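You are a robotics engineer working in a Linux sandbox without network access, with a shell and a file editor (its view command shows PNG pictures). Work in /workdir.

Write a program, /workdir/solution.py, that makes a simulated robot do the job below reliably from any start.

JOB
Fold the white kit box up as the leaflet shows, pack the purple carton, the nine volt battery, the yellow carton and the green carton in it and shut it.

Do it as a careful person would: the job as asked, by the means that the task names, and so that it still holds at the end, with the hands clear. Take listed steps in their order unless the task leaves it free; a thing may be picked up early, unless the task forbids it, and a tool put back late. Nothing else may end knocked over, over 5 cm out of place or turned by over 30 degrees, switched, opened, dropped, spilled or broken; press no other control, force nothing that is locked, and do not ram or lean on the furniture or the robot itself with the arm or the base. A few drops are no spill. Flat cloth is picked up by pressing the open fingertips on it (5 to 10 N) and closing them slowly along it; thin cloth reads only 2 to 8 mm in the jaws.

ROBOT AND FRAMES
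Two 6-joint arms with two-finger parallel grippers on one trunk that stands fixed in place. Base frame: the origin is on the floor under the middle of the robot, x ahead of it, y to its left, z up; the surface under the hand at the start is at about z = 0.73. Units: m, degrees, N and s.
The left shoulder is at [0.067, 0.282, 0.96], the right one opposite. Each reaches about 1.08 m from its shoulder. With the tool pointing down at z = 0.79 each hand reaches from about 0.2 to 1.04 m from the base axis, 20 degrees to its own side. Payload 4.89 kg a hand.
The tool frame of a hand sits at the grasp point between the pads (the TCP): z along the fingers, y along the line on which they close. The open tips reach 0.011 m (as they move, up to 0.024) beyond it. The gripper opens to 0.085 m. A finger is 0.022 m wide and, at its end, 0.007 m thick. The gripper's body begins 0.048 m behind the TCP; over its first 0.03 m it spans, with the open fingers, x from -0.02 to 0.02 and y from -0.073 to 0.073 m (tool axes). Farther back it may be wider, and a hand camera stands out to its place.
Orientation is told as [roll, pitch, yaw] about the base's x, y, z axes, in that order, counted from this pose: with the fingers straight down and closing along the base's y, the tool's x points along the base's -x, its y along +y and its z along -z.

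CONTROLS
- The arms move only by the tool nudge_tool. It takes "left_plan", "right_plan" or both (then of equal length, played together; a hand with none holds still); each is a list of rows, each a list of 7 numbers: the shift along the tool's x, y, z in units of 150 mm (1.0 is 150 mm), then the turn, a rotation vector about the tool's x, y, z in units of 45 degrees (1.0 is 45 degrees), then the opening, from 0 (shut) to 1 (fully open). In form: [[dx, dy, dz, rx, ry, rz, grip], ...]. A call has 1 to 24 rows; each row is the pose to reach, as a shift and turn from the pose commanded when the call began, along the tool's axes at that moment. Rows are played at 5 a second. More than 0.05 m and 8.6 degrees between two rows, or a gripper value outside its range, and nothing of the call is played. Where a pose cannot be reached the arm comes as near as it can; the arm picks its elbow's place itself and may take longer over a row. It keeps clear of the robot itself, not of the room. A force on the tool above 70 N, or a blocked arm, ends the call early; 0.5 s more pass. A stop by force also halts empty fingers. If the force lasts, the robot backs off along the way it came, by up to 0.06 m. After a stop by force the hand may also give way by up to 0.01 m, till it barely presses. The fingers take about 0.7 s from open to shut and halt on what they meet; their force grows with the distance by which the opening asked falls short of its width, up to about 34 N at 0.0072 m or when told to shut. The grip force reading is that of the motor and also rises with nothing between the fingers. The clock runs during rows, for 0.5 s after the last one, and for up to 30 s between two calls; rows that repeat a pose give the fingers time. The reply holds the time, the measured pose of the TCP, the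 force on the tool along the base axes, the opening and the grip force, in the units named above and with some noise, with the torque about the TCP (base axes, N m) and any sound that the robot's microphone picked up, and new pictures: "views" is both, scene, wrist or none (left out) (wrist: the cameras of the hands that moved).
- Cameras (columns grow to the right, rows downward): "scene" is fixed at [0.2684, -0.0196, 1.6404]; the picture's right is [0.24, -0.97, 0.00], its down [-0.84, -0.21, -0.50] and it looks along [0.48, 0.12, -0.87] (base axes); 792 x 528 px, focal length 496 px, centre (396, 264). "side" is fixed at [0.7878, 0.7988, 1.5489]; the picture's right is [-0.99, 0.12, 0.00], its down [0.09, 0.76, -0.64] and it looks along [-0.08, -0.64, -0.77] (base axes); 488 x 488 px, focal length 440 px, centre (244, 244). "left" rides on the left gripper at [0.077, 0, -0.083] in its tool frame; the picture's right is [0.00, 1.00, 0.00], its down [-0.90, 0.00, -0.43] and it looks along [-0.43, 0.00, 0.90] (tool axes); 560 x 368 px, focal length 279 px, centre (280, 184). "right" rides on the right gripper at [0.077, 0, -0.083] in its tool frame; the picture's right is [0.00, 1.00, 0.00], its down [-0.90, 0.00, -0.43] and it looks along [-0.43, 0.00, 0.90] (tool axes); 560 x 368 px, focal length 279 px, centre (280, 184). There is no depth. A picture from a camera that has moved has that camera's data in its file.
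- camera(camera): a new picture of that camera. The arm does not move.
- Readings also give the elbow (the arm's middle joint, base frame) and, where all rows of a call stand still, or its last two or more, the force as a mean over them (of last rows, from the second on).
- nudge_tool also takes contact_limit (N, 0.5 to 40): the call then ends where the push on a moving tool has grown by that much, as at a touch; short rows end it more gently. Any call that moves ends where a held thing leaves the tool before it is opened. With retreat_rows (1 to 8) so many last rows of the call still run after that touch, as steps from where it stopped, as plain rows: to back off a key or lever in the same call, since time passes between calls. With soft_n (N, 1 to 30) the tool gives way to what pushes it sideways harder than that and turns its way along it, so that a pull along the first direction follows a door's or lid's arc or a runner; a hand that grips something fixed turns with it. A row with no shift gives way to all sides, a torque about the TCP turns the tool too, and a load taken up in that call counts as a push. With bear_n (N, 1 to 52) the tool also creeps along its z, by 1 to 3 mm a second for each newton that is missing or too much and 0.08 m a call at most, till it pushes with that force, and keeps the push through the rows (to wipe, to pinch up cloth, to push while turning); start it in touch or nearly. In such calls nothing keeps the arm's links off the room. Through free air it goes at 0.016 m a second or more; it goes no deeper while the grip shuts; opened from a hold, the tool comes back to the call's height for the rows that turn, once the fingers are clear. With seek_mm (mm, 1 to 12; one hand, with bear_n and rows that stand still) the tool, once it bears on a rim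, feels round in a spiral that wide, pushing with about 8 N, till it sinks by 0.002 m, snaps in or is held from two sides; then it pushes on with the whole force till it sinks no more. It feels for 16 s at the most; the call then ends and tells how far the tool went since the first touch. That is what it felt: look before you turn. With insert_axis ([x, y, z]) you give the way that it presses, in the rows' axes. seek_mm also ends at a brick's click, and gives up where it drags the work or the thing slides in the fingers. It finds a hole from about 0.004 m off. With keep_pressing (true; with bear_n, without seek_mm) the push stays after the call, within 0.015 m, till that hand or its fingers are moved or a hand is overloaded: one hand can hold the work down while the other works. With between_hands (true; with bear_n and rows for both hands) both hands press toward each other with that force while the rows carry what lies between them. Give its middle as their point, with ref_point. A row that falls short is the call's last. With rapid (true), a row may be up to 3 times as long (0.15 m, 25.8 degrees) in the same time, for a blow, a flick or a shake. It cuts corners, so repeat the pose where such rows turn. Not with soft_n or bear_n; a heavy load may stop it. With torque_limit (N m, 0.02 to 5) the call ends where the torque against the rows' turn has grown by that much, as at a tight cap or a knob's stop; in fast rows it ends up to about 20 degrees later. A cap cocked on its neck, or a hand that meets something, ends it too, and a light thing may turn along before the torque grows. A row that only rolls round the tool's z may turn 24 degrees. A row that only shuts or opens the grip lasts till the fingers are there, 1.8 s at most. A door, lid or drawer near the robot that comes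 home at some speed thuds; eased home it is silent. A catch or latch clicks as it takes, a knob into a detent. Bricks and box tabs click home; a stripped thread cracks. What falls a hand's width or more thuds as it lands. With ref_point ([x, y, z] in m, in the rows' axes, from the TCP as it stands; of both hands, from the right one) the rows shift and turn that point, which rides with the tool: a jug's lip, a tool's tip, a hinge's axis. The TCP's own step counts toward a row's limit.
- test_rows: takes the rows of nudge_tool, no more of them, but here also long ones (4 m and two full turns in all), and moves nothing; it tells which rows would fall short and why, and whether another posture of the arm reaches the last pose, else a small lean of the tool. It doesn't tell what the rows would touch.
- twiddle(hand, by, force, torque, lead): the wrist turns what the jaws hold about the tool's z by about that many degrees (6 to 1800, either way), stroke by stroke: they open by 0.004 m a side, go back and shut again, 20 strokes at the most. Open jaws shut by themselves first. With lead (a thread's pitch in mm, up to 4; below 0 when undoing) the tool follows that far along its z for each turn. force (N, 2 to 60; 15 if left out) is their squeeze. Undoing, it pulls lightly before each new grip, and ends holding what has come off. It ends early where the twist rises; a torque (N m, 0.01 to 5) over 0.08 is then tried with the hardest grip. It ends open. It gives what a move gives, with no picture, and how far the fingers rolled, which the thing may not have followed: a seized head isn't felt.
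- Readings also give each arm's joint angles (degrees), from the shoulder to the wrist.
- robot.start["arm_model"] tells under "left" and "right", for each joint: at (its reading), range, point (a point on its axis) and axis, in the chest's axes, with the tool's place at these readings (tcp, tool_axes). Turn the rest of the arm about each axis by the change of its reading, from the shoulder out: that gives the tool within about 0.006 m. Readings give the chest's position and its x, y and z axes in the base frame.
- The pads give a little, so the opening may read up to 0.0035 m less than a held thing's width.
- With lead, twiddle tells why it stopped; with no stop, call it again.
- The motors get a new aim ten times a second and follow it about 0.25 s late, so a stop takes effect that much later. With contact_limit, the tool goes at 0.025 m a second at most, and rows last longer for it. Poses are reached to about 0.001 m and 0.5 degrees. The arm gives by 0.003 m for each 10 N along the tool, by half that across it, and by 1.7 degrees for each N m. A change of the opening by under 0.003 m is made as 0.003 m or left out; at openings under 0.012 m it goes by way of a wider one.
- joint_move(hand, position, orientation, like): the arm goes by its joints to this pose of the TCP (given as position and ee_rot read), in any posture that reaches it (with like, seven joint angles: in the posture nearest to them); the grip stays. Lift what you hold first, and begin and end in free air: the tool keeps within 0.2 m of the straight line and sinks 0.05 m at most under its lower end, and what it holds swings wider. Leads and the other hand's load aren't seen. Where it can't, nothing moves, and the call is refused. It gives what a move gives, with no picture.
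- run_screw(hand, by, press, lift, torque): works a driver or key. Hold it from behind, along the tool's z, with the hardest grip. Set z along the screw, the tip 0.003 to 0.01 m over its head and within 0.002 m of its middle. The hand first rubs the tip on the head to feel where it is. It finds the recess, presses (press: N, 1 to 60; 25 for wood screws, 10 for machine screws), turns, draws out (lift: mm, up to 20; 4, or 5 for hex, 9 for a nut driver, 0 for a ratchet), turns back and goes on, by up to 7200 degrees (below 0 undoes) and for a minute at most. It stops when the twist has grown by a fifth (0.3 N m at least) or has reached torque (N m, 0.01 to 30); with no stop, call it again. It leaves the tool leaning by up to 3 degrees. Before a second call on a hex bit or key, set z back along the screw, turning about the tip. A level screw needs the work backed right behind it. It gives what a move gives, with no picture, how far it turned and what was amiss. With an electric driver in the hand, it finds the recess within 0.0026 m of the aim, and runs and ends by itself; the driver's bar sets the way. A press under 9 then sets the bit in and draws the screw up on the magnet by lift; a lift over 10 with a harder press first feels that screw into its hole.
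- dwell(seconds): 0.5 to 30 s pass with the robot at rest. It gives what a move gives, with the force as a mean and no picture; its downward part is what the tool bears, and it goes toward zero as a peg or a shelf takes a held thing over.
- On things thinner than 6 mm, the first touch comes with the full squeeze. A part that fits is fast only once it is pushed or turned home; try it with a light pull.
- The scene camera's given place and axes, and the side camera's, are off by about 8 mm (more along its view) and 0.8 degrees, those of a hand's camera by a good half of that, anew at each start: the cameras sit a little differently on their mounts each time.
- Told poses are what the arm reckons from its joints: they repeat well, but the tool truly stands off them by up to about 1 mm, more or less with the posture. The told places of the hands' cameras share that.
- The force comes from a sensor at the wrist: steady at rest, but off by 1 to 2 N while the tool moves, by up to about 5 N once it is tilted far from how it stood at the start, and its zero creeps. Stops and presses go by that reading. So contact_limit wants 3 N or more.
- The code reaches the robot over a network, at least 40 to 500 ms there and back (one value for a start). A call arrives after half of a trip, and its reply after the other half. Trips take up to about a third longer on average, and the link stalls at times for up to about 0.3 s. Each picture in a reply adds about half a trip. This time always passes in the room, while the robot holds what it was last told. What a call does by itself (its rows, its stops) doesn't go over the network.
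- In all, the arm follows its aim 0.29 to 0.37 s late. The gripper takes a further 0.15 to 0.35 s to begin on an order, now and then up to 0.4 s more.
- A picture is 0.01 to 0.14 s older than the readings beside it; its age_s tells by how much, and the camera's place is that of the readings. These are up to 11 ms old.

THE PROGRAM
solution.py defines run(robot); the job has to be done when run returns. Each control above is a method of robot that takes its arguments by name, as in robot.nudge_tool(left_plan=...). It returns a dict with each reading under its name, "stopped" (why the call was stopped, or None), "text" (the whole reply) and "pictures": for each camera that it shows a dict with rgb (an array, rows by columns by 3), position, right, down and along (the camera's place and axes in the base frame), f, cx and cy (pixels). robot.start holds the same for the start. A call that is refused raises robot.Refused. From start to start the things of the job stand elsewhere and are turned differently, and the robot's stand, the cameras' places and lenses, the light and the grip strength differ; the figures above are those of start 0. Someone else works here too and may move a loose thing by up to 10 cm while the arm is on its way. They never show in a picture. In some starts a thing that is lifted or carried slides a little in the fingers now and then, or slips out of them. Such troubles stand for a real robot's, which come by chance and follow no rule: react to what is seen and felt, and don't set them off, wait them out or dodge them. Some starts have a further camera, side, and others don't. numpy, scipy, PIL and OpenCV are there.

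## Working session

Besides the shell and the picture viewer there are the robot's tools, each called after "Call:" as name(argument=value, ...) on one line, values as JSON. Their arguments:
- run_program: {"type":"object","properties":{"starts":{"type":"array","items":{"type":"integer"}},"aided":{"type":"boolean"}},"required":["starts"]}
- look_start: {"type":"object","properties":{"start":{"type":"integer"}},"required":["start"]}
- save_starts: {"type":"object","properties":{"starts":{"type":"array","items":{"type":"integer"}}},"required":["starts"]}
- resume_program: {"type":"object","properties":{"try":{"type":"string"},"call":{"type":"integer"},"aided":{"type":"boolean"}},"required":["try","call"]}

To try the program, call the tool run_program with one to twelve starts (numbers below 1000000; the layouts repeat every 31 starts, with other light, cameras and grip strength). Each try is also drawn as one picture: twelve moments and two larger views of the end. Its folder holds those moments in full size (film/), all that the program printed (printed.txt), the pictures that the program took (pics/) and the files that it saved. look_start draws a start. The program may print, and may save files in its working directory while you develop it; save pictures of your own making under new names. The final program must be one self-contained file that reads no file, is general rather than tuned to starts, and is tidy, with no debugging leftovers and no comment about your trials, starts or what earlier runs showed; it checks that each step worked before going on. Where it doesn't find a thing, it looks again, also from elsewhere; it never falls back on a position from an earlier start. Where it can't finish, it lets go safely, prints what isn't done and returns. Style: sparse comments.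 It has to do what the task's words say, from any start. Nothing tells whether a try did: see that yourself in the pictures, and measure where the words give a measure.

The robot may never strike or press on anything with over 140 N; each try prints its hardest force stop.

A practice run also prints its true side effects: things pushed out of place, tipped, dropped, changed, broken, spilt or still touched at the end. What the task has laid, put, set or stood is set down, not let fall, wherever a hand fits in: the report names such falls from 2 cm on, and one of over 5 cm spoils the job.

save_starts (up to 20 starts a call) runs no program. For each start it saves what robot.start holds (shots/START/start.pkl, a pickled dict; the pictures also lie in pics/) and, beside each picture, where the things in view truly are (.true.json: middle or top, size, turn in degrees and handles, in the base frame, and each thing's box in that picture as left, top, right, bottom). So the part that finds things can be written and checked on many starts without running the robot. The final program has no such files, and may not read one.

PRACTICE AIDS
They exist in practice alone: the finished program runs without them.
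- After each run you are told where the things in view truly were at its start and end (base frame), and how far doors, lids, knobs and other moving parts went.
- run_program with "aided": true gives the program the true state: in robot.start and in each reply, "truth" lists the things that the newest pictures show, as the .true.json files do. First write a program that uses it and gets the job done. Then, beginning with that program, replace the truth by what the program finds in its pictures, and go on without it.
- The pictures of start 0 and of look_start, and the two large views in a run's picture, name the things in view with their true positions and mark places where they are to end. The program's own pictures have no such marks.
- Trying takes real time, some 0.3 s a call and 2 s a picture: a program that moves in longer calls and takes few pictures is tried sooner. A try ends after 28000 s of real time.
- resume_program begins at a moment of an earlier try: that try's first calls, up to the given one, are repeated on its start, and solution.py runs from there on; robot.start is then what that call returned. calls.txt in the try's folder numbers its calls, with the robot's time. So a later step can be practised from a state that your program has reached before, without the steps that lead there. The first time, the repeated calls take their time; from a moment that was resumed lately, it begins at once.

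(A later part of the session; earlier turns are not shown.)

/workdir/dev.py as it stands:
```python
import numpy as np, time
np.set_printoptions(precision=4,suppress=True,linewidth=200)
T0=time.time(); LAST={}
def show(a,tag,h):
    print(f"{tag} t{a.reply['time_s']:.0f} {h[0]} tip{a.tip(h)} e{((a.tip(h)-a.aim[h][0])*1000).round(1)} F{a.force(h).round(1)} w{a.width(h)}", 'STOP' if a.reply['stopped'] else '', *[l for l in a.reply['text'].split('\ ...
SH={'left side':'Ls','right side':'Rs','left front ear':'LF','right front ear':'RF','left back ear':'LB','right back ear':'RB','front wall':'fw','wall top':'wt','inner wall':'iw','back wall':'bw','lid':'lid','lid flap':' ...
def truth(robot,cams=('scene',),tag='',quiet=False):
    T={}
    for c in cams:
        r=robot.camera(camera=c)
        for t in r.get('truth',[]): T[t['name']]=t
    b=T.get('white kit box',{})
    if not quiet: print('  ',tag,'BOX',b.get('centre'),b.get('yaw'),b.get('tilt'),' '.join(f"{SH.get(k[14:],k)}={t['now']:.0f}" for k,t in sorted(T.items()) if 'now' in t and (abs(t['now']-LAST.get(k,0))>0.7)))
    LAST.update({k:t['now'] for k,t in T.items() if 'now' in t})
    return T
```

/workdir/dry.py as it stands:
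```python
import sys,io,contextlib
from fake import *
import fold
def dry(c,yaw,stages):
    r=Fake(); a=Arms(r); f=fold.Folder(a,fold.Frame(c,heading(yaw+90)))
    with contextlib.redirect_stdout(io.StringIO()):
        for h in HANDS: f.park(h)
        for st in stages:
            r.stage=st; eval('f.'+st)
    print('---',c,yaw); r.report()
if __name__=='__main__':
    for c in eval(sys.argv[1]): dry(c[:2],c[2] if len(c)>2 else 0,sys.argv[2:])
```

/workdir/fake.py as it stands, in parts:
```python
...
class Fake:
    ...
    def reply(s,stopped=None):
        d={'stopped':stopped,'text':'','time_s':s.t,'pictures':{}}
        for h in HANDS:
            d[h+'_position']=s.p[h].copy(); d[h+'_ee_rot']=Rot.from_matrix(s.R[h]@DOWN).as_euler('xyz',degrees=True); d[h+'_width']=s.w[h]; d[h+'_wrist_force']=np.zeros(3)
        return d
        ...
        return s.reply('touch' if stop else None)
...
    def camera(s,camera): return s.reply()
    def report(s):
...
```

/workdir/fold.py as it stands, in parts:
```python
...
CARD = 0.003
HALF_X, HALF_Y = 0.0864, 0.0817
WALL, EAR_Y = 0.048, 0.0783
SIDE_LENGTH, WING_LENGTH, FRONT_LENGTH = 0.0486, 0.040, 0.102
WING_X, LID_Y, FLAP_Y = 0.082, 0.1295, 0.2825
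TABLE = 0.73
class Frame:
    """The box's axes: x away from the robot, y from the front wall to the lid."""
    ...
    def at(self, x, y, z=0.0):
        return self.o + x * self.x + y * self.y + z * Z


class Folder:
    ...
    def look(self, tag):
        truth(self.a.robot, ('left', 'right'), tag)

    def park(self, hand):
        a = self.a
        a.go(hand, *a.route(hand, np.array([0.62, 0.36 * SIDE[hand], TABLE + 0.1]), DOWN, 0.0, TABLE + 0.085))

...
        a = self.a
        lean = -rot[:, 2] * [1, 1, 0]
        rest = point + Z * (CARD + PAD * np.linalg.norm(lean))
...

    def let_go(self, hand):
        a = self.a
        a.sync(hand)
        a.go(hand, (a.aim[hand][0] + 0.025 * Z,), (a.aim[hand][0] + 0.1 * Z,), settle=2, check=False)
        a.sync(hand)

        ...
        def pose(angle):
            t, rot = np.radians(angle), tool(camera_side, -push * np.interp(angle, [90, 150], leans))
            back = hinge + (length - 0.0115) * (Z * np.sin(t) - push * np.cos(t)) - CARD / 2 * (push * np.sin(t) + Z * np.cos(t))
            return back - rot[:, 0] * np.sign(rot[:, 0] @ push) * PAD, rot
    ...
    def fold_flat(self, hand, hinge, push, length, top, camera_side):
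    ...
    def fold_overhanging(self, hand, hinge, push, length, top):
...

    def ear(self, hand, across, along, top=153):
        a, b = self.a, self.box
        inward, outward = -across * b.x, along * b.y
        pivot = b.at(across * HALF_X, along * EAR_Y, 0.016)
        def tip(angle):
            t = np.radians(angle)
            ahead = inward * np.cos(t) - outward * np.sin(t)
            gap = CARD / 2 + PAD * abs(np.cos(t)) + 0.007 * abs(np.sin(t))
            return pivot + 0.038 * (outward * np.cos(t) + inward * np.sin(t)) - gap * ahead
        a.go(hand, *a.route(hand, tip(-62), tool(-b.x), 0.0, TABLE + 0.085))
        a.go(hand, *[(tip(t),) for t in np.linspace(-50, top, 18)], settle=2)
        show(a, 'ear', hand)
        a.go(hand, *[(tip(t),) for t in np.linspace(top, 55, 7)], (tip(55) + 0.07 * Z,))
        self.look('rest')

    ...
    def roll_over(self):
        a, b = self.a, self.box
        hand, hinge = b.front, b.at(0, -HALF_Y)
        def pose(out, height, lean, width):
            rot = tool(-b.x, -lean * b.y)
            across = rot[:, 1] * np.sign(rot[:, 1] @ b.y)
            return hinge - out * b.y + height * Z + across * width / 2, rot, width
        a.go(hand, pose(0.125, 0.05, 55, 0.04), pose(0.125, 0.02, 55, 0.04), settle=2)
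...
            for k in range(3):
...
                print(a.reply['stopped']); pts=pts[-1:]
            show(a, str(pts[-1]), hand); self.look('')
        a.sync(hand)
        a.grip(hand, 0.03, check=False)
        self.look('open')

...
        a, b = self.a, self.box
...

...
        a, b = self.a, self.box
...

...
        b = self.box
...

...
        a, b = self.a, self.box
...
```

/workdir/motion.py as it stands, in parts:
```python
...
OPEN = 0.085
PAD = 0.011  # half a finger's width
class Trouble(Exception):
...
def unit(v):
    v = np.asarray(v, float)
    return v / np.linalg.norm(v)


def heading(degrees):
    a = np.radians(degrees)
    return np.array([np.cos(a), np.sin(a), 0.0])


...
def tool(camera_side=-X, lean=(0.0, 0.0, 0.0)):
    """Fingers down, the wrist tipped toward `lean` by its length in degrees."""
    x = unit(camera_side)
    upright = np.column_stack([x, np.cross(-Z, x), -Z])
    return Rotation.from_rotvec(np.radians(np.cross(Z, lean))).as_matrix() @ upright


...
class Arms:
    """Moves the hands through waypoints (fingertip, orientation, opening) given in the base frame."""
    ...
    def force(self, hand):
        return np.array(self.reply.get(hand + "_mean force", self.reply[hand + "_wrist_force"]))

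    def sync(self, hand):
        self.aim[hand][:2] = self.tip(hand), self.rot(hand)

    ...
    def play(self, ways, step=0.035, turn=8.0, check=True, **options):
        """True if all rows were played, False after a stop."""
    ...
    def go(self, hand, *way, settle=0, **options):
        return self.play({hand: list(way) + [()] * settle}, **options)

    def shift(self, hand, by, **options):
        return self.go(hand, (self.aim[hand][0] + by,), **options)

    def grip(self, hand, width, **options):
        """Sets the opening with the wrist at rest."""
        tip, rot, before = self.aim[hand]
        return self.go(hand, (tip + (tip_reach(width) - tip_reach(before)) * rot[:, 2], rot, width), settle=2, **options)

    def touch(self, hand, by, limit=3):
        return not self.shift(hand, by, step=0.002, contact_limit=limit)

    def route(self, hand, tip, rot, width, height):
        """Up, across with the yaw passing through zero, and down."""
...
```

```bash
cd /workdir
python - <<'E'
s=open('fold.py').read()
i=s.index('        for pts in ([(0.075, 0.02, 55, 0.04)')
s=s[:i]+'''        for pts in ([(0.075, 0.02, 55, 0.04), (0.055, 0.023, 55, 0.04), (0.04, 0.027, 55, 0.04), (0.02, 0.033, 55, 0.042), (0.001, 0.037, 55, 0.046), (0.001, 0.035, 38, 0.048)],
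                    [(0.001, 0.031, 23, 0.047), (0.001, 0.027, 13, 0.039), (0.001, 0.024, 8, 0.029)], [(0.001, 0.023, 4, 0.019), (0.001, 0.024, 2, 0.014)], [(-0.0032, 0.026, 0, 0.0)], [(-0.0032, -0.005, 0, 0.0)]):
            for k in range(3):
                if a.go(hand, *[pose(*p) for p in pts], step=0.005, turn=4, settle=3, check=False): break
                print(a.reply['stopped']); pts=pts[-1:]
            show(a, str(pts[-1]), hand); self.look('')
        a.sync(hand)
        a.grip(hand, 0.03, check=False)
        self.look('open')

    def seat(self):
        a, b = self.a, self.box
        hand, top = b.front, b.at(0, -0.0765, 0.053)
        a.go(hand, *a.route(hand, top + 0.012 * Z, tool(-b.x), 0.0, TABLE + 0.07))
        a.touch(hand, -0.018 * Z, 5)
        show(a, 'touch', hand)
        for n in (20, 35):
            a.go(hand, (), (), (), (), bear_n=n); show(a, 'seat', hand); self.look(''); a.sync(hand)
        a.shift(hand, 0.025 * Z, check=False); a.sync(hand)
        self.look('seated')

    def pinch_front(self):
        a, b = self.a, self.box
        a.go(b.front, *a.route(b.front, b.at(0, -0.0784, 0.012), tool(-b.x), 0.03, TABLE + 0.075))
        a.grip(b.front, 0.0)
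        show(a, 'pinch', b.front)

    def behind_lid(self, angle, along, edge):
        """The leaning finger's pose that bears the lid's near edge when back wall and lid have turned by `angle` together."""
        b = self.box
        rot = tool(-b.x, -40 * b.x)
        def ray(degrees): return b.y * np.cos(np.radians(degrees)) + Z * np.sin(np.radians(degrees))
        normal = ray(angle + 90)
        point = b.at(-edge, HALF_Y, CARD / 2) + WALL * ray(min(angle, 90)) + along * ray(angle) - CARD / 2 * normal
        push = unit(b.x * max(ray(angle) @ b.y, 0) + np.tan(np.radians(40)) * normal)
        tip = point - push * (PAD * abs(push @ rot[:, 0]) + 0.007 * abs(push @ rot[:, 1]))
        return tip + 0.018 * (rot[:, 2] if angle < 90 else rot[:, 2] - normal * (rot[:, 2] @ normal)), rot

    def raise_back(self):
        a, b = self.a, self.box
        hand = b.back
        way = [self.behind_lid(t, 0.09, 0.1225) for t in np.arange(0, 96, 5)]
        start = way[0][0] - 0.006 * Z
        a.go(hand, *a.route(hand, start - 0.022 * b.x, way[0][1], 0.0, TABLE + 0.07), (start,))
        for part in (way[:7], way[7:13], way[13:]):
            a.go(hand, *part, step=0.013, settle=2); show(a, 'raise', hand); self.look('')
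        a.go(hand, *way[::-2][:8], (way[5][0] - 0.04 * b.x,))
        self.look('rest')

    def lay_lid(self):
        a, b = self.a, self.box
        hand, rot = b.back, tool(-b.x, 20 * b.x)
        def tip(angle):
            t = np.radians(angle)
            return b.at(0.03, HALF_Y + 0.185 * np.cos(t) - 0.047, 0.185 * np.sin(t) + 0.016)
        a.go(hand, *a.route(hand, tip(62), rot, OPEN, TABLE + 0.25))
        a.go(hand, *[(tip(t),) for t in np.linspace(56, 0, 10)], settle=2); show(a, 'laid', hand); self.look('')
        self.bear(hand, 30)

    def bear(self, hand, force):
        a = self.a
        if not a.touch(hand, -0.02 * Z, 5):
            raise Trouble("no card under the holding hand")
        a.go(hand, (), (), (), bear_n=force, keep_pressing=True, insert_axis=list(a.aim[hand][1].T @ -Z))
        show(a, 'hold', hand)

    def near_wing(self):
        b = self.box
        self.fold_overhanging(b.front, b.at(-WING_X, 0.22, CARD / 2), b.x, WING_LENGTH, 170)
        self.park(b.front)
        self.let_go(b.back)
        self.park(b.back)

    def far_wing(self):
        b = self.box
        self.fold_flat(b.back, b.at(WING_X, 0.22, CARD / 2), -b.x, WING_LENGTH, 170, -b.x)
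        self.park(b.back)
        self.let_go(b.front)

    def flap(self, top):
        b = self.box
        self.fold_flat(b.back, b.at(0, FLAP_Y, CARD / 2), -b.y, WING_LENGTH, top, b.y)
        self.park(b.back)
        self.let_go(b.front)
        self.park(b.front)
'''
s=s.replace("""        rest = point + Z * (CARD + PAD * np.linalg.norm(lean))
        a.go(hand, *a.route(hand, rest + 0.02 * Z, rot, width, TABLE + 0.085), (rest + 0.006 * Z,))
        if not a.touch(hand, -0.014 * Z, 5):
            raise Trouble("no card under the holding hand")
        a.go(hand, (), (), (), bear_n=force, keep_pressing=True, insert_axis=list(rot.T @ -Z))
        show(a, 'hold', hand)
""","""        rest = point + Z * (CARD + PAD * np.linalg.norm(lean))
        a.go(hand, *a.route(hand, rest + 0.02 * Z, rot, width, TABLE + height), (rest + 0.006 * Z,), settle=2)
        self.bear(hand, force)
""").replace("def hold(self, hand, point, rot, width=OPEN, force=30):","def hold(self, hand, point, rot, width=OPEN, force=30, height=0.085):")
open('fold.py','w').write(s)
s=open('fake.py').read()
s=s.replace("    def camera(s,camera)","    def dwell(s,seconds): s.t+=seconds; return s.reply()\n    def camera(s,camera)")
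open('fake.py','w').write(s)
E
python dry.py "[(0.729,-0.068),(0.70,-0.1),(0.75,-0.1)]" "seat()" "pinch_front()" "raise_back()" "lay_lid()" "near_wing()" "hold(f.box.front,f.box.at(-0.05,0.21),tool(-X,-25*X))" "far_wing()" "hold(f.box.front,f.box.at(0,0.18),tool(-Y,-20*Y),0.07)" "flap(170)"; tail -3 runs/029_start14/calls.txt
```

```text
--- (0.729, -0.068) 0
           arm(9,) grip(9,) reach L0.333 R0.327 q6 8 q5 90 low 0.165
seat()     arm(9,) grip(9,) reach L0.349 R0.194 q6 12 q5 90 low 0.120
pinch_front() arm(9,) grip(0.461, 'f2', 'f1') reach L0.349 R0.196 q6 12 q5 90 low 0.076
raise_back() arm(0.13, 'w3', 'w2') grip(0.104, 'link', 'cam') reach L0.353 R0.204 q6 26 q5 70 low 0.076
lay_lid()  arm(0.127, 'w3', 'w2') grip(0.086, 'link', 'w2') reach L0.001 R0.204 q6 18 q5 76 low 0.052
near_wing() arm(0.055, 'elbow', 'w3') grip(0.017, 'cam', 'blk') reach L0.077 R0.155 q6 39 q5 62 low 0.052
hold(f.box.front,f.box.at(-0.05,0.21),tool(-X,-25*X)) arm(0.13, 'w2', 'w2') grip(0.082, 'link', 'link') reach L0.349 R0.160 q6 35 q5 75 low 0.047
far_wing() arm(0.071, 'w2', 'w2') grip(0.028, 'cam', 'blk') reach L0.065 R0.158 q6 35 q5 75 low 0.047
hold(f.box.front,f.box.at(0,0.18),tool(-Y,-20*Y),0.07) arm(0.143, 'w2', 'w2') grip(0.085, 'link', 'link') reach L0.349 R0.119 q6 65 q5 72 low 0.053
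flap(170)  arm(0.071, 'w3', 'w3') grip(0.035, 'blk', 'blk') reach L0.228 R0.117 q6 89 q5 72 low 0.053
time 178
--- (0.7, -0.1) 0
           arm(9,) grip(9,) reach L0.333 R0.327 q6 8 q5 90 low 0.165
seat()     arm(9,) grip(9,) reach L0.349 R0.233 q6 10 q5 90 low 0.120
pinch_front() arm(9,) grip(9,) reach L0.349 R0.235 q6 9 q5 90 low 0.076
raise_back() arm(0.126, 'w3', 'w2') grip(0.104, 'link', 'cam') reach L0.349 R0.243 q6 30 q5 67 low 0.076
lay_lid()  arm(0.128, 'w3', 'w2') grip(0.086, 'link', 'w2') reach L0.012 R0.243 q6 22 q5 73 low 0.052
near_wing() arm(0.068, 'elbow', 'w3') grip(0.017, 'cam', 'blk') reach L0.093 R0.199 q6 39 q5 62 low 0.052
hold(f.box.front,f.box.at(-0.05,0.21),tool(-X,-25*X)) arm(0.158, 'w2', 'w2') grip(0.11, 'link', 'link') reach L0.349 R0.203 q6 34 q5 75 low 0.047
far_wing() arm(0.072, 'w2', 'w2') grip(0.028, 'cam', 'blk') reach L0.081 R0.202 q6 34 q5 75 low 0.047
hold(f.box.front,f.box.at(0,0.18),tool(-Y,-20*Y),0.07) arm(0.171, 'w2', 'w2') grip(0.114, 'link', 'link') reach L0.349 R0.161 q6 66 q5 72 low 0.053
flap(170)  arm(0.071, 'w3', 'w3') grip(0.035, 'blk', 'blk') reach L0.247 R0.159 q6 86 q5 72 low 0.053
time 177
--- (0.75, -0.1) 0
           arm(9,) grip(9,) reach L0.333 R0.327 q6 8 q5 90 low 0.165
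seat()     arm(9,) grip(9,) reach L0.349 R0.186 q6 9 q5 90 low 0.120
pinch_front() arm(9,) grip(9,) reach L0.349 R0.188 q6 9 q5 90 low 0.076
raise_back() arm(0.125, 'w3', 'w2') grip(0.104, 'link', 'cam') reach L0.314 R0.196 q6 27 q5 69 low 0.076
lay_lid()  arm(0.128, 'w3', 'w2') grip(0.086, 'link', 'w2') reach L-0.030 R0.196 q6 20 q5 75 low 0.052
near_wing() arm(0.056, 'elbow', 'w3') grip(0.017, 'cam', 'blk') reach L0.046 R0.164 q6 36 q5 64 low 0.052
hold(f.box.front,f.box.at(-0.05,0.21),tool(-X,-25*X)) arm(0.165, 'w2', 'w2') grip(0.118, 'link', 'link') reach L0.349 R0.168 q6 32 q5 76 low 0.047
far_wing() arm(0.072, 'w2', 'w2') grip(0.028, 'cam', 'blk') reach L0.035 R0.167 q6 32 q5 76 low 0.047
hold(f.box.front,f.box.at(0,0.18),tool(-Y,-20*Y),0.07) arm(0.178, 'w2', 'w2') grip(0.121, 'link', 'link') reach L0.349 R0.118 q6 68 q5 71 low 0.053
flap(170)  arm(0.071, 'w3', 'w3') grip(0.035, 'blk', 'blk') reach L0.199 R0.116 q6 86 q5 71 low 0.053
time 178
175 262.9 s nudge_tool
176 263.0 s camera
177 263.1 s camera
```

```bash
cd /workdir && python - <<'E'
s=open('fold.py').read()
s=s.replace("""        hand, rot = b.back, tool(-b.x, 20 * b.x)
        def tip(angle):
            t = np.radians(angle)
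            return b.at(0.03, HALF_Y + 0.185 * np.cos(t) - 0.047, 0.185 * np.sin(t) + 0.016)
        a.go(hand, *a.route(hand, tip(62), rot, OPEN, TABLE + 0.25))
        a.go(hand, *[(tip(t),) for t in np.linspace(56, 0, 10)], settle=2)""","""        hand = b.back
        def pose(angle):
            t = np.radians(angle)
            return b.at(0.03, HALF_Y + 0.185 * np.cos(t) - 0.047, 0.185 * np.sin(t) + 0.016), tool(-b.x, (20 - angle / 2) * b.x)
        a.go(hand, *a.route(hand, *pose(62), OPEN, TABLE + 0.25))
        a.go(hand, *map(pose, np.linspace(56, 0, 10)), settle=2)""")
open('fold.py','w').write(s)
E
cat > solution.py <<'E'
import sys; sys.path.insert(0,'/workdir')
from fold import *
def box_from_truth(robot,cams):
    t=truth(robot,cams)['white kit box']
    return Frame(t['centre'],heading(t['yaw']+90))
def run(robot):
    a=Arms(robot); f=Folder(a,None)
    def loc(): f.box=box_from_truth(robot,('scene','right')); return f.box
    b=loc()
    f.seat(); f.let_go(b.back); f.park(b.back); loc(); f.pinch_front(); loc()
    f.raise_back(); f.lay_lid()
    a.sync(b.front); a.grip(b.front,0.04); f.look('released'); a.shift(b.front,0.09*Z); f.park(b.front); b=loc()
    f.near_wing(); b=loc()
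    f.hold(b.front,b.at(-0.05,0.21),tool(-b.x,-25*b.x),height=0.14); b=loc()
    f.far_wing(); b=loc()
    f.hold(b.front,b.at(0,0.18),tool(-b.y,-20*b.y),0.07,height=0.14); b=loc()
    f.flap(170); loc()
E
```

```text
(no output)
```

Call:
resume_program(try="029_start14", call=177, aided=true)

```text
start 14: the program ran to its end; ended at 461 s after 126 calls; force stops 0; side effects: none; picture: runs/030_start14/film.png
truly, at the start (base frame, m): white kit box middle [0.783, -0.067, 0.731], turned 0.0 degrees; purple carton middle [0.755, 0.301, 0.738], turned 124.0 degrees; white kit box inside top [0.783, -0.065, 0.733], turned 0.0 degrees; nine volt battery middle [0.935, 0.329, 0.739], turned -139.0 degrees; yellow carton middle [0.729, -0.305, 0.74], turned 39.0 degrees; green carton middle [0.946, -0.368, 0.739], turned 58.0 degrees; white kit box left lid wing middle [0.683, 0.143, 0.731], turned to 0.0 degrees (shut 90.0, open 0.0); white kit box lid flap middle [0.784, 0.235, 0.731], turned to 0.0 degrees (shut 90.0, open 0.0); white kit box lid middle [0.783, 0.139, 0.731], turned to 0.0 degrees (shut 90.0, open 0.0); white kit box left back ear middle [0.673, 0.039, 0.731], turned to 0.0 degrees (shut 90.0, open 0.0); white kit box inner wall middle [0.783, -0.227, 0.731], turned to 0.0 degrees (shut 90.0, open 0.0); white kit box wall top middle [0.783, -0.2, 0.731], turned to -0.0 degrees (shut 90.0, open 0.0); white kit box back wall middle [0.783, 0.039, 0.731], turned to -0.0 degrees (shut 90.0, open 0.0); white kit box left front ear middle [0.672, -0.174, 0.731], turned to -0.0 degrees (shut 90.0, open 0.0); white kit box front wall middle [0.783, -0.173, 0.731], turned to -0.0 degrees (shut 90.0, open 0.0); white kit box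 right lid wing middle [0.884, 0.142, 0.731], turned to 0.0 degrees (shut 90.0, open 0.0)
truly, at the end (base frame, m): white kit box middle [0.735, -0.074, 0.731], turned 1.0 degrees; purple carton middle [0.756, 0.302, 0.738], turned 124.0 degrees; white kit box inside top [0.735, -0.072, 0.733], turned 1.0 degrees; nine volt battery middle [0.935, 0.329, 0.739], turned -139.0 degrees; yellow carton middle [0.82, -0.385, 0.74], turned 38.0 degrees; green carton middle [0.946, -0.368, 0.739], turned 58.0 degrees; white kit box lid flap middle [0.731, 0.201, 0.775], turned to 99.1 degrees (shut 90.0, open 0.0); white kit box left lid wing middle [0.651, 0.131, 0.763], turned to 93.7 degrees (shut 90.0, open 0.0); white kit box wall top middle [0.736, -0.152, 0.78], turned to 87.5 degrees (shut 90.0, open 0.0); white kit box front wall middle [0.736, -0.156, 0.756], turned to 89.4 degrees (shut 90.0, open 0.0); white kit box inner wall middle [0.736, -0.149, 0.756], turned to 91.6 degrees (shut 90.0, open 0.0); white kit box lid middle [0.732, 0.132, 0.745], turned to 6.2 degrees (shut 90.0, open 0.0); white kit box left side middle [0.648, -0.075, 0.756], turned to 89.1 degrees (shut 90.0, open 0.0); white kit box right lid wing middle [0.811, 0.133, 0.763], turned to 99.1 degrees (shut 90.0, open 0.0); white kit box right side middle [0.822, -0.073, 0.756], turned to 89.1 degrees (shut 90.0, open 0.0); white kit box back wall middle [0.734, 0.032, 0.732], turned to 2.3 degrees (shut 90.0, open 0.0)
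truly, parts that move: white kit box left lid wing turns from 90 (shut) to 0 (open) degrees: 0 at the start, 0 to 160.3 on the way, 93.7 at the end; white kit box lid flap turns from 90 (shut) to 0 (open) degrees: 0 at the start, 0 to 166.2 on the way, 99.1 at the end; white kit box lid turns from 90 (shut) to 0 (open) degrees: 0 at the start, 0 to 94.8 on the way, 6.2 at the end; white kit box left back ear turns from 90 (shut) to 0 (open) degrees: 0 at the start, 0 to 79.9 on the way, 77.7 at the end; white kit box inner wall turns from 90 (shut) to 0 (open) degrees: 0 at the start, 0 to 108.5 on the way, 91.6 at the end; white kit box wall top turns from 90 (shut) to 0 (open) degrees: -0 at the start, -0 to 89.4 on the way, 87.5 at the end; white kit box back wall turns from 90 (shut) to 0 (open) degrees: -0 at the start, -0 to 2.3 on the way, 2.3 at the end; white kit box left front ear turns from 90 (shut) to 0 (open) degrees: -0 at the start, -0 to 90.7 on the way, 89.6 at the end
0.0175 0.8565] e[-2.8 -0.5  0.2] F[-3.4  3.1 -1.3] w0.0 
    BOX [0.734, -0.068, 0.737] -3.0 3 LB=80 Lw=5 lid=95
   rest BOX [0.731, -0.068, 0.733] -1.0 1 fw=90 LB=78 Lw=2 lid=42
laid t305 l tip[0.7614 0.1512 0.7467] e[-2.5  0.   0.7] F[ 0. -0.  0.] w0.0853 
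    BOX [0.73, -0.068, 0.733] -1.0 1 lid=4
hold t309 l tip[0.7619 0.1511 0.7358] e[ 0.2  0.  -1.5] F[-7.3  1.5 19.5] w0.0857 
   released BOX [0.73, -0.068, 0.733] -1.0 1 bw=1 lid=0 wt=88
    BOX [0.731, -0.068, 0.733] -1.0 1 
90 t326 r tip[0.6401 0.1537 0.7574] e[-1.1  0.1  1.5] F[-4.7 -1.2  1.2] w0.0 
top t330 r tip[0.671  0.1533 0.7393] e[0.7 0.2 5.2] F[-1.2 -2.6  7.5] w0.0 
   top BOX [0.732, -0.068, 0.733] -1.0 1 Lw=160
   rest BOX [0.732, -0.068, 0.733] -1.0 1 Lw=96
    BOX [0.732, -0.068, 0.731] -1.0 0 lid=6
hold t360 r tip[0.6859 0.1435 0.7368] e[ 0.2  0.4 -0.7] F[-2.5 -3.3 18.5] w0.0857 
    BOX [0.735, -0.072, 0.734] 0.0 2 Lw=94 lid=0
table t367 l tip[0.8756 0.1484 0.7307] e[0. 0. 0.] F[0.4 0.5 0.9] w0.0 STOP stopped in row 4 (left hand): the force on the tool changed by as much as was asked; the commanded pose now lies on the row's line, as far along as the tool got
edge 0.03728055555555556 0.04
lifted t376 l tip[0.8623 0.1501 0.749 ] e[5.8 2.1 3.2] F[16.2  2.1  1.7] w0.0 
   lifted BOX [0.735, -0.072, 0.734] 0.0 2 Rw=28
   ajar BOX [0.735, -0.072, 0.734] 0.0 2 Rw=9
90 t383 l tip[0.8306 0.149  0.7606] e[1.1 1.  0.6] F[3.5 0.5 1.5] w0.0 
top t387 l tip[0.8002 0.1486 0.7383] e[0.2 0.6 2.3] F[-1.4  1.   4.8] w0.0 
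   top BOX [0.735, -0.072, 0.734] 0.0 2 Rw=166
   rest BOX [0.735, -0.072, 0.734] 0.0 2 Rw=99
    BOX [0.735, -0.072, 0.731] 0.0 0 lid=6
hold t413 r tip[0.7363 0.1082 0.7353] e[ 0.8  0.8 -0.5] F[-2.6 -2.2 20.1] w0.0734 
    BOX [0.734, -0.072, 0.735] 1.0 2 lid=0
table t419 l tip[0.7278 0.2695 0.7305] e[0. 0. 0.] F[0.4 0.8 1.7] w0.0 STOP stopped in row 4 (left hand): the force on the tool changed by as much as was asked; the commanded pose now lies on the row's line, as far along as the tool got
edge 0.0359672047762538 0.04
lifted t429 l tip[0.7288 0.256  0.7461] e[0.4 6.9 0.9] F[-0.4 18.6  2.3] w0.0 
   lifted BOX [0.735, -0.074, 0.735] 1.0 2 flap=23
   ajar BOX [0.735, -0.074, 0.735] 1.0 2 flap=6
90 t437 l tip[0.7295 0.2239 0.7606] e[0.7 0.9 0.6] F[-0.3  3.4  0.8] w0.0 
top t441 l tip[0.7295 0.1931 0.7379] e[ 0.2 -0.4  1.9] F[0.  0.7 4. ] w0.0 
   top BOX [0.735, -0.074, 0.735] 1.0 2 flap=166
   rest BOX [0.735, -0.074, 0.735] 1.0 2 flap=99
    BOX [0.735, -0.074, 0.731] 1.0 0 lid=6
```

```bash
cd /workdir && head -24 runs/030_start14/printed.txt
```

```text
    BOX [0.729, -0.068, 0.731] -1.0 0 fw=90 iw=102 LB=78 LF=90 Ls=89 RB=80 Rs=89 wt=77
touch t268 r tip[ 0.7276 -0.1449  0.7827] e[0. 0. 0.] F[-0.1  0.   1.8] w0.0 STOP stopped in row 9 (right hand): the force on the tool changed by as much as was asked; the commanded pose now lies on the row's line, as far along as the tool got
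seat t269 r tip[ 0.7277 -0.1441  0.7816] e[ 0.2  0.8 -1.1] F[-4.2 -0.6 15.6] w0.0  heard: click, click
    BOX [0.729, -0.068, 0.731] -1.0 0 fw=90 iw=99 LF=91 wt=80
seat t271 r tip[ 0.7276 -0.1436  0.7807] e[-0.1  0.5 -0.9] F[-9.1 -1.  30.9] w0.0 
    BOX [0.73, -0.068, 0.731] -1.0 0 iw=90 wt=89
   seated BOX [0.73, -0.068, 0.731] -1.0 0 fw=89 LF=90
    BOX [0.73, -0.068, 0.731] -1.0 0 
pinch t282 r tip[ 0.7289 -0.1466  0.7416] e[ 0.3 -0.2  0.2] F[0.3 0.3 0.3] w0.0095 
    BOX [0.73, -0.068, 0.732] -1.0 0 iw=91
raise t289 l tip[0.6117 0.1402 0.7784] e[-1.9 -0.3  0.7] F[ 0.1  1.9 -1.1] w0.0 
    BOX [0.731, -0.068, 0.734] -2.0 2 fw=90 Lw=4 lid=10
raise t292 l tip[0.6136 0.0952 0.8315] e[-1.9 -0.2  0.4] F[-0.6  1.9 -1.3] w0.0 
    BOX [0.731, -0.068, 0.735] -2.0 2 LB=79 Lw=6 lid=52
raise t295 l tip[0.6177 0.0175 0.8565] e[-2.8 -0.5  0.2] F[-3.4  3.1 -1.3] w0.0 
    BOX [0.734, -0.068, 0.737] -3.0 3 LB=80 Lw=5 lid=95
   rest BOX [0.731, -0.068, 0.733] -1.0 1 fw=90 LB=78 Lw=2 lid=42
laid t305 l tip[0.7614 0.1512 0.7467] e[-2.5  0.   0.7] F[ 0. -0.  0.] w0.0853 
    BOX [0.73, -0.068, 0.733] -1.0 1 lid=4
hold t309 l tip[0.7619 0.1511 0.7358] e[ 0.2  0.  -1.5] F[-7.3  1.5 19.5] w0.0857 
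   released BOX [0.73, -0.068, 0.733] -1.0 1 bw=1 lid=0 wt=88
    BOX [0.731, -0.068, 0.733] -1.0 1 
90 t326 r tip[0.6401 0.1537 0.7574] e[-1.1  0.1  1.5] F[-4.7 -1.2  1.2] w0.0 
top t330 r tip[0.671  0.1533 0.7393] e[0.7 0.2 5.2] F[-1.2 -2.6  7.5] w0.0 
```

View /workdir/runs/030_start14/film.png

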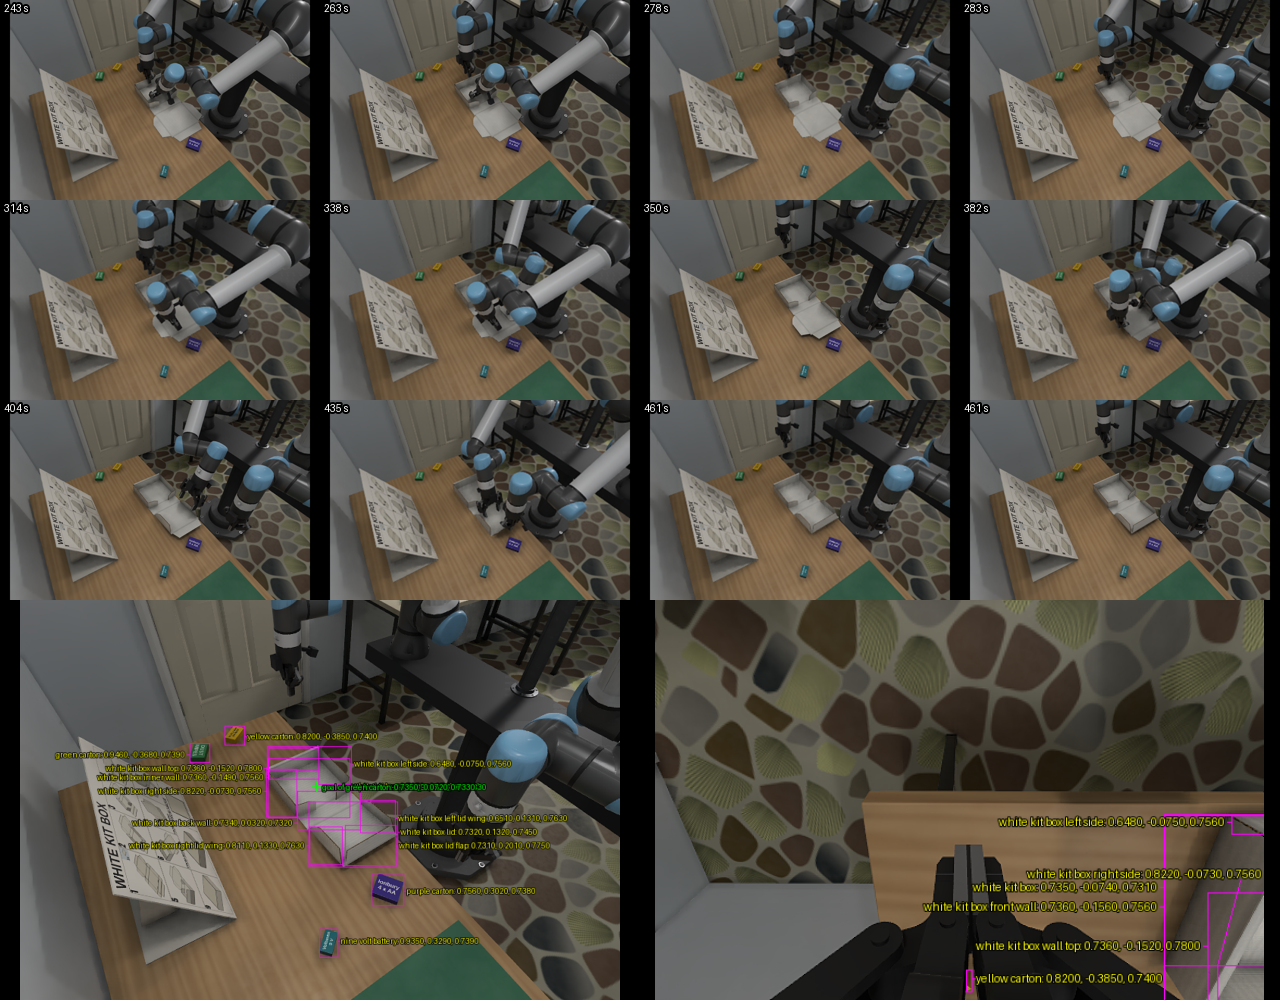

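```bash
cd /workdir && tail -2 runs/030_start14/calls.txt && python - <<'E'
s=open('fold.py').read()
s=s.replace("def ear(self, hand, across, along, top=153):","def ear(self, hand, across, along, top=153, first=-62, stay=0):")
s=s.replace("tip(-62)","tip(first)").replace("np.linspace(-50, top, 18)], settle=2)","np.linspace(first + 12, top, 18)], settle=2)\n        if stay: a.robot.dwell(seconds=stay); self.look('top')")
s=s.replace("def behind_lid(self, angle, along, edge):","def behind_lid(self, angle, along, edge, over=0.018):").replace("return tip + 0.018 * (rot","return tip + over * (rot")
s+='''
    def shut(self):
        a, b = self.a, self.box
        hand = b.back
        way = [self.behind_lid(t, 0.04, 0.0835, min(0.018, 0.011 + t * 0.0003)) for t in np.arange(0, 91, 5)]
        start = way[0][0] - 0.004 * Z
        a.go(hand, *a.route(hand, start - 0.022 * b.x, way[0][1], 0.0, TABLE + 0.1), (start,))
        for part in (way[:7], way[7:13], way[13:], [self.behind_lid(92, 0.1, 0.0835)]):
            a.go(hand, *part, step=0.013, settle=2); show(a, 'raise', hand); self.look('')
        for t0, t1 in ((92, 115), (115, 130), (130, 140)):
            a.go(hand, *[self.behind_lid(t, 0.1, 0.0835) for t in np.linspace(t0, t1, 6)], step=0.008, settle=2); show(a, f'lid{t1}', hand); self.look('')
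        a.sync(b.front); a.grip(b.front, 0.025)
        a.go(b.front, (b.at(0, -0.0784, 0.058),), (b.at(0, -0.125, 0.058), None, 0.0), (b.at(0, -0.125, 0.025),), (b.at(0, -0.091, 0.025), tool(-b.x, -15 * b.y)), step=0.015)
        self.look('stop')
        for t0, t1 in ((140, 155), (155, 163), (163, 170), (170, 176), (176, 181), (181, 183)):
            a.go(hand, *[self.behind_lid(t, 0.1, 0.0835) for t in np.linspace(t0, t1, 4)], step=0.005, settle=2); show(a, f'lid{t1}', hand); self.look('')
            if np.linalg.norm(a.force(hand)) > 20: break
        a.robot.dwell(seconds=5); self.look('dwelt')
        a.shift(hand, 0.01 * Z); self.look('up1')
        a.shift(hand, 0.1 * Z); self.look('up')
'''
open('fold.py','w').write(s)
E
cat > solution.py <<'E'
import sys; sys.path.insert(0,'/workdir')
from fold import *
def box_from_truth(robot,cams):
    t=truth(robot,cams)['white kit box']
    return Frame(t['centre'],heading(t['yaw']+90))
def run(robot):
    a=Arms(robot); f=Folder(a,None)
    def loc(): f.box=box_from_truth(robot,('scene','right')); return f.box
    b=loc()
    f.pinch_front()
    a.go(b.front,(a.aim[b.front][0]-0.04*X,tool(-X)),step=0.005,settle=2); b=loc()
    for across in (1,-1): f.ear(b.back,across,1,166,50,7)
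    b=loc()
    f.shut()
E
```

```text
302 460.9 s camera
303 461.1 s camera
```

Call:
resume_program(try="030_start14", call=303, aided=true)

```text
start 14: the program ran to its end; ended at 556 s after 78 calls; force stops 0; side effects: none; picture: runs/031_start14/film.png
truly, at the start (base frame, m): white kit box middle [0.783, -0.067, 0.731], turned 0.0 degrees; purple carton middle [0.755, 0.301, 0.738], turned 124.0 degrees; white kit box inside top [0.783, -0.065, 0.733], turned 0.0 degrees; nine volt battery middle [0.935, 0.329, 0.739], turned -139.0 degrees; yellow carton middle [0.729, -0.305, 0.74], turned 39.0 degrees; green carton middle [0.946, -0.368, 0.739], turned 58.0 degrees; white kit box left lid wing middle [0.683, 0.143, 0.731], turned to 0.0 degrees (shut 90.0, open 0.0); white kit box lid flap middle [0.784, 0.235, 0.731], turned to 0.0 degrees (shut 90.0, open 0.0); white kit box lid middle [0.783, 0.139, 0.731], turned to 0.0 degrees (shut 90.0, open 0.0); white kit box left back ear middle [0.673, 0.039, 0.731], turned to 0.0 degrees (shut 90.0, open 0.0); white kit box inner wall middle [0.783, -0.227, 0.731], turned to 0.0 degrees (shut 90.0, open 0.0); white kit box wall top middle [0.783, -0.2, 0.731], turned to -0.0 degrees (shut 90.0, open 0.0); white kit box back wall middle [0.783, 0.039, 0.731], turned to -0.0 degrees (shut 90.0, open 0.0); white kit box left front ear middle [0.672, -0.174, 0.731], turned to -0.0 degrees (shut 90.0, open 0.0); white kit box front wall middle [0.783, -0.173, 0.731], turned to -0.0 degrees (shut 90.0, open 0.0); white kit box right lid wing middle [0.884, 0.142, 0.731], turned to 0.0 degrees (shut 90.0, open 0.0)
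truly, at the end (base frame, m): white kit box middle [0.8, -0.112, 0.731], turned 51.0 degrees; purple carton middle [0.756, 0.302, 0.738], turned 124.0 degrees; white kit box inside top [0.799, -0.111, 0.733], turned 51.0 degrees; nine volt battery middle [0.935, 0.329, 0.739], turned -139.0 degrees; yellow carton middle [0.82, -0.385, 0.74], turned 38.0 degrees; green carton middle [0.946, -0.368, 0.739], turned 58.0 degrees; white kit box left side middle [0.746, -0.179, 0.756], turned to 89.8 degrees (shut 90.0, open 0.0); white kit box left back ear middle [0.704, -0.112, 0.756], turned to 98.1 degrees (shut 90.0, open 0.0); white kit box left lid wing middle [0.636, -0.085, 0.839], turned to 91.6 degrees (shut 90.0, open 0.0); white kit box lid flap middle [0.657, 0.003, 0.905], turned to 80.7 degrees (shut 90.0, open 0.0); white kit box back wall middle [0.721, -0.049, 0.746], turned to 37.5 degrees (shut 90.0, open 0.0); white kit box lid middle [0.676, -0.012, 0.827], turned to 21.6 degrees (shut 90.0, open 0.0); white kit box inner wall middle [0.858, -0.158, 0.756], turned to 92.8 degrees (shut 90.0, open 0.0); white kit box wall top middle [0.861, -0.161, 0.78], turned to 86.3 degrees (shut 90.0, open 0.0); white kit box front wall middle [0.864, -0.163, 0.756], turned to 89.4 degrees (shut 90.0, open 0.0); white kit box right back ear middle [0.779, -0.018, 0.755], turned to 96.9 degrees (shut 90.0, open 0.0)
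truly, parts that move: white kit box left lid wing turns from 90 (shut) to 0 (open) degrees: 0 at the start, 0 to 160.3 on the way, 91.6 at the end; white kit box lid flap turns from 90 (shut) to 0 (open) degrees: 0 at the start, 0 to 166.2 on the way, 80.7 at the end; white kit box lid turns from 90 (shut) to 0 (open) degrees: 0 at the start, 0 to 94.8 on the way, 21.6 at the end; white kit box left back ear turns from 90 (shut) to 0 (open) degrees: 0 at the start, 0 to 165.6 on the way, 98.1 at the end; white kit box inner wall turns from 90 (shut) to 0 (open) degrees: 0 at the start, 0 to 101.8 on the way, 92.8 at the end; white kit box wall top turns from 90 (shut) to 0 (open) degrees: -0 at the start, -0 to 89.4 on the way, 86.3 at the end; white kit box back wall turns from 90 (shut) to 0 (open) degrees: -0 at the start, -0 to 70.8 on the way, 37.5 at the end; white kit box left front ear turns from 90 (shut) to 0 (open) degrees: -0 at the start, -0 to 90.7 on the way, 89.6 at the end
Lw=94 Ls=89 lid=6 flap=99 Rw=99 Rs=89 wt=88
pinch t466 r tip[ 0.7369 -0.1521  0.7415] e[0.6 0.3 0.1] F[-0.2 -0.2  0.1] w0.0095 
    BOX [0.696, -0.074, 0.732] 0.0 0 iw=93 LB=78 LF=90 RB=80
   top BOX [0.696, -0.074, 0.732] 0.0 0 RB=163 RF=90
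ear t478 l tip[ 0.7589 -0.029   0.747 ] e[-0.9  0.2  1. ] F[-1.2  0.7 -0.2] w0.0 
   rest BOX [0.696, -0.074, 0.732] 0.0 0 RB=97
   top BOX [0.696, -0.074, 0.732] 0.0 0 LB=166
ear t496 l tip[ 0.6314 -0.0292  0.7471] e[-0.8 -0.   1.1] F[-0.1  1.2 -0.4] w0.0 
   rest BOX [0.696, -0.074, 0.732] 0.0 0 LB=99 lid=8
    BOX [0.696, -0.074, 0.732] 0.0 0 
raise t512 l tip[0.6139 0.0888 0.7533] e[-1.  -0.3  0.6] F[-0.7  1.8 -0.1] w0.0 
    BOX [0.697, -0.074, 0.733] -1.0 1 bw=11 fw=90 lid=28
raise t515 l tip[0.6164 0.0622 0.7885] e[-1.3 -0.1  0.7] F[-2.   3.1 -1.2] w0.0 
    BOX [0.698, -0.074, 0.734] -1.0 2 bw=28 lid=53
raise t517 l tip[0.6225 0.0162 0.8074] e[-1.6  0.   1.7] F[-4.8  3.6  0. ] w0.0 
    BOX [0.702, -0.075, 0.733] -3.0 1 bw=71 lid=48
raise t520 l tip[0.6229 0.0135 0.8673] e[-1.2  0.1  1.4] F[-0.2  1.7  0.3] w0.0 
    BOX [0.697, -0.074, 0.732] 0.0 0 lid=44
lid115 t522 l tip[ 0.623  -0.0196  0.8641] e[-1.1 -0.1  0.7] F[-0.1  1.8  0.9] w0.0 
    BOX [0.697, -0.074, 0.732] 0.0 0 lid=58
lid130 t525 l tip[ 0.6229 -0.0403  0.8582] e[-1.2  0.8  2.9] F[-7.9 17.3 14.4] w0.0 
    BOX [0.697, -0.076, 0.732] 0.0 0 LB=114 Lw=92
lid140 t528 l tip[ 0.6226 -0.0533  0.8583] e[-1.5  1.5 11.5] F[-4.8 11.4 19.9] w0.0 
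    BOX [0.697, -0.076, 0.732] 0.0 0 LB=99 Ls=90 lid=45 flap=109 Rs=90
   stop BOX [0.787, -0.111, 0.731] 49.0 0 bw=43 lid=27 flap=81 Rw=98 wt=86
lid155 t536 l tip[ 0.6234 -0.0732  0.8301] e[-0.7 -0.1  1. ] F[0.4 1.4 0.8] w0.0 
    BOX [0.792, -0.113, 0.732] 51.0 0 
lid163 t538 l tip[ 0.6234 -0.0811  0.8187] e[-0.7 -0.   1.3] F[0.5 1.4 1.1] w0.0 
    BOX [0.793, -0.114, 0.732] 52.0 0 
lid170 t540 l tip[ 0.623  -0.0868  0.8071] e[-1.1 -0.1  1.1] F[0.2 1.1 0.9] w0.0 
    BOX [0.793, -0.114, 0.732] 52.0 0 bw=42 lid=25
lid176 t543 l tip[ 0.6232 -0.0904  0.7966] e[-0.9  0.1  1.2] F[0.4 1.1 0.8] w0.0 
    BOX [0.794, -0.114, 0.731] 52.0 0 bw=40 lid=23
lid181 t545 l tip[ 0.6229 -0.0923  0.7877] e[-1.2  0.4  1.3] F[0.3 1.4 1.1] w0.0 
    BOX [0.794, -0.114, 0.731] 52.0 0 bw=37 lid=22
lid183 t547 l tip[ 0.6235 -0.094   0.784 ] e[-0.6 -0.6  0.9] F[0.5 1.4 1. ] w0.0 
    BOX [0.794, -0.114, 0.731] 52.0 0 
   dwelt BOX [0.794, -0.114, 0.731] 52.0 0 
   up1 BOX [0.797, -0.113, 0.731] 52.0 0 
   up BOX [0.8, -0.112, 0.731] 51.0 0
```

```bash
cd /workdir
python - <<'E'
s=open('fold.py').read()
i=s.index('    def behind_lid(')
j=s.index('    def bear(')
k=s.index('    def shut(')
s=s[:i]+'''    def raise_back(self):
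        a, b = self.a, self.box
        hand, rot = b.back, tool(-b.x, -50 * b.x)
        def tip(angle):
            t = np.radians(angle)
            normal = Z * np.cos(t) - b.y * np.sin(t)
            edge = b.at(-HALF_X, HALF_Y + 0.036 * np.cos(t), CARD / 2 + 0.036 * np.sin(t)) - CARD / 2 * normal
            push = unit(b.x * np.cos(t) + np.tan(np.radians(50)) * normal)
            return edge - push * (PAD * abs(push @ rot[:, 0]) + 0.007 * abs(push @ rot[:, 1])) + min(0.011 + angle / 5000, 0.016) * rot[:, 2]
        start = tip(0) - 0.005 * Z
        a.go(hand, *a.route(hand, start - 0.022 * b.x, rot, 0.0, TABLE + 0.07), (start,))
        for t0 in (0, 30, 62):
            a.go(hand, *[(tip(t),) for t in np.linspace(t0, t0 + 31, 6)], settle=2); show(a, 'raise', hand); self.look('')
        a.robot.dwell(seconds=10); show(a, 'dwelt', hand)
        a.go(hand, *[(tip(t),) for t in np.linspace(90, 28, 7)], (tip(28) - 0.04 * b.x,))
        self.look('rest')

'''+s[j:k]+'''    def shut(self):
        a, b = self.a, self.box
        front, back = b.front, b.back
        lean = tool(-b.y, -35 * b.y)
        def corner(y, z): return (b.at(0, y, z) + PAD * lean[:, 0],)
        def plough(y, z, width, tilt=50):
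            rot = tool(-b.x, tilt * b.y)
            return b.at(0, y, z) - rot[:, 1] * np.sign(rot[2, 1]) * (width / 2 + 0.007), rot, width
        def straddle(elevation, width=OPEN):
            e = np.radians(elevation)
            rot = tool(-b.x, np.degrees(e + np.arcsin((0.0015 - 0.0015 * np.sin(e) + 0.0144 * np.cos(e)) / width)) * b.y)
            return b.at(0, HALF_Y + CARD / 2, 0.035) + rot[:, 1] * np.sign(rot[2, 1]) * width / 2, rot, width
        def flap(elevation, fold):
            e, t = np.radians(elevation), np.radians(fold - elevation)
            return corner(HALF_Y - 0.153 * np.cos(e) - 0.029 * np.cos(t) - 0.0015 * np.sin(t),
                          max(0.061, 0.0494 + 0.153 * np.sin(e) - 0.029 * np.sin(t) + 0.0015 * np.cos(t)))
        def step(tag, ways, **kw):
            a.play({h: list(w) + [(), ()] for h, w in ways.items()}, **kw)
            for h in ways: show(a, tag, h)
            self.look('')
        a.go(front, *a.route(front, *corner(-0.095, 0.04), lean, 0.07, TABLE + 0.1), corner(-0.0835, 0.04), settle=2)
        a.go(back, *a.route(back, *plough(0.30, 0.035, 0.012), TABLE + 0.2))
        step('under', {back: [plough(0.125, 0.032, 0.012)]}, step=0.02)
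        step('wall', {back: [plough(0.10, 0.038, 0.012), plough(0.0825, 0.042, 0.012)]}, step=0.006)
        step('over', {back: [plough(0.0825, 0.066, 0.03)]}, step=0.006)
        step('lid', {back: [plough(0.07, 0.066, 0.03)]}, step=0.004)
        step('e35', {back: [straddle(35, 0.035)]}, step=0.003, turn=3)
        step('e25', {back: [straddle(30, 0.06), straddle(25)]}, step=0.004, turn=2)
        step('flap', {front: [corner(-0.11, 0.04), flap(25, 40), flap(25, 60), flap(25, 80), flap(25, 101)]}, step=0.008)
        step('e16', {back: [straddle(e) for e in (22, 19, 16)], front: [flap(e, 101) for e in (22, 19, 16)]})
        step('e11', {back: [straddle(e) for e in (14, 12.5, 11)]})
        step('off', {front: [corner(-0.11, 0.065)]}, step=0.01)
        step('e4', {back: [straddle(e) for e in (9, 7, 5, 4)]})
        step('e0', {back: [straddle(e) for e in (2, 1, 0)]})
        step('e-3', {back: [straddle(e) for e in (-1, -2, -3)]})
        a.robot.dwell(seconds=10)
        step('e3', {back: [straddle(e) for e in (-1, 1, 3)]})
        step('e10', {back: [straddle(e) for e in (6, 10)]})
        step('up', {back: [(a.aim[back][0] + 0.01 * b.y,), (a.aim[back][0] + 0.03 * b.y + 0.12 * Z,)]}, step=0.015)
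'''
open('fold.py','w').write(s)
E
python dry.py "[(0.696,-0.074)]" "hold(f.box.front,f.box.at(0,0.0),tool(-Y,-15*Y),0.06)" "raise_back()" "let_go('right')" "shut()"; awk '$2>500 && $2<513' runs/031_start14/calls.txt
cat > solution.py <<'E'
import sys; sys.path.insert(0,'/workdir')
from fold import *
def box_from_truth(robot,cams):
    t=truth(robot,cams)['white kit box']
    return Frame(t['centre'],heading(t['yaw']+90))
def run(robot):
    a=Arms(robot); f=Folder(a,None)
    def loc(): f.box=box_from_truth(robot,('scene','right')); return f.box
    b=loc()
    a.aim[b.front][2]=0.0; a.sync(b.front); a.grip(b.front,0.03); f.park(b.back)
    f.hold(b.front,b.at(0,0),tool(-b.y,-15*b.y),0.06); b=loc()
    f.raise_back(); f.let_go(b.front); b=loc()
    f.shut()
E
```

```text
--- (0.696, -0.074) 0
           arm(9,) grip(9,) reach L0.333 R0.327 q6 8 q5 90 low 0.165
hold(f.box.front,f.box.at(0,0.0),tool(-Y,-15*Y),0.06) arm(0.393, 'w3', 'w3') grip(0.351, 'link', 'blk') reach L0.349 R0.226 q6 77 q5 75 low 0.057
raise_back() arm(0.132, 'w3', 'w3') grip(0.066, 'link', 'link') reach L0.352 R0.235 q6 77 q5 64 low 0.057
let_go('right') arm(0.196, 'w3', 'w3') grip(0.13, 'link', 'link') reach L0.398 R0.223 q6 77 q5 64 low 0.082
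shut()     arm(0.155, 'w3', 'w3') grip(0.075, 'f2', 'f1') reach L0.164 R0.248 q6 96 q5 35 low 0.021
time 92
321 503.1 s dwell
322 503.2 s camera
323 503.3 s camera
324 505.9 s nudge_tool
325 506.0 s camera
326 506.1 s camera
327 506.2 s camera
328 506.4 s camera
329 509.4 s nudge_tool
330 511.9 s nudge_tool
331 512.0 s camera
332 512.2 s camera
```

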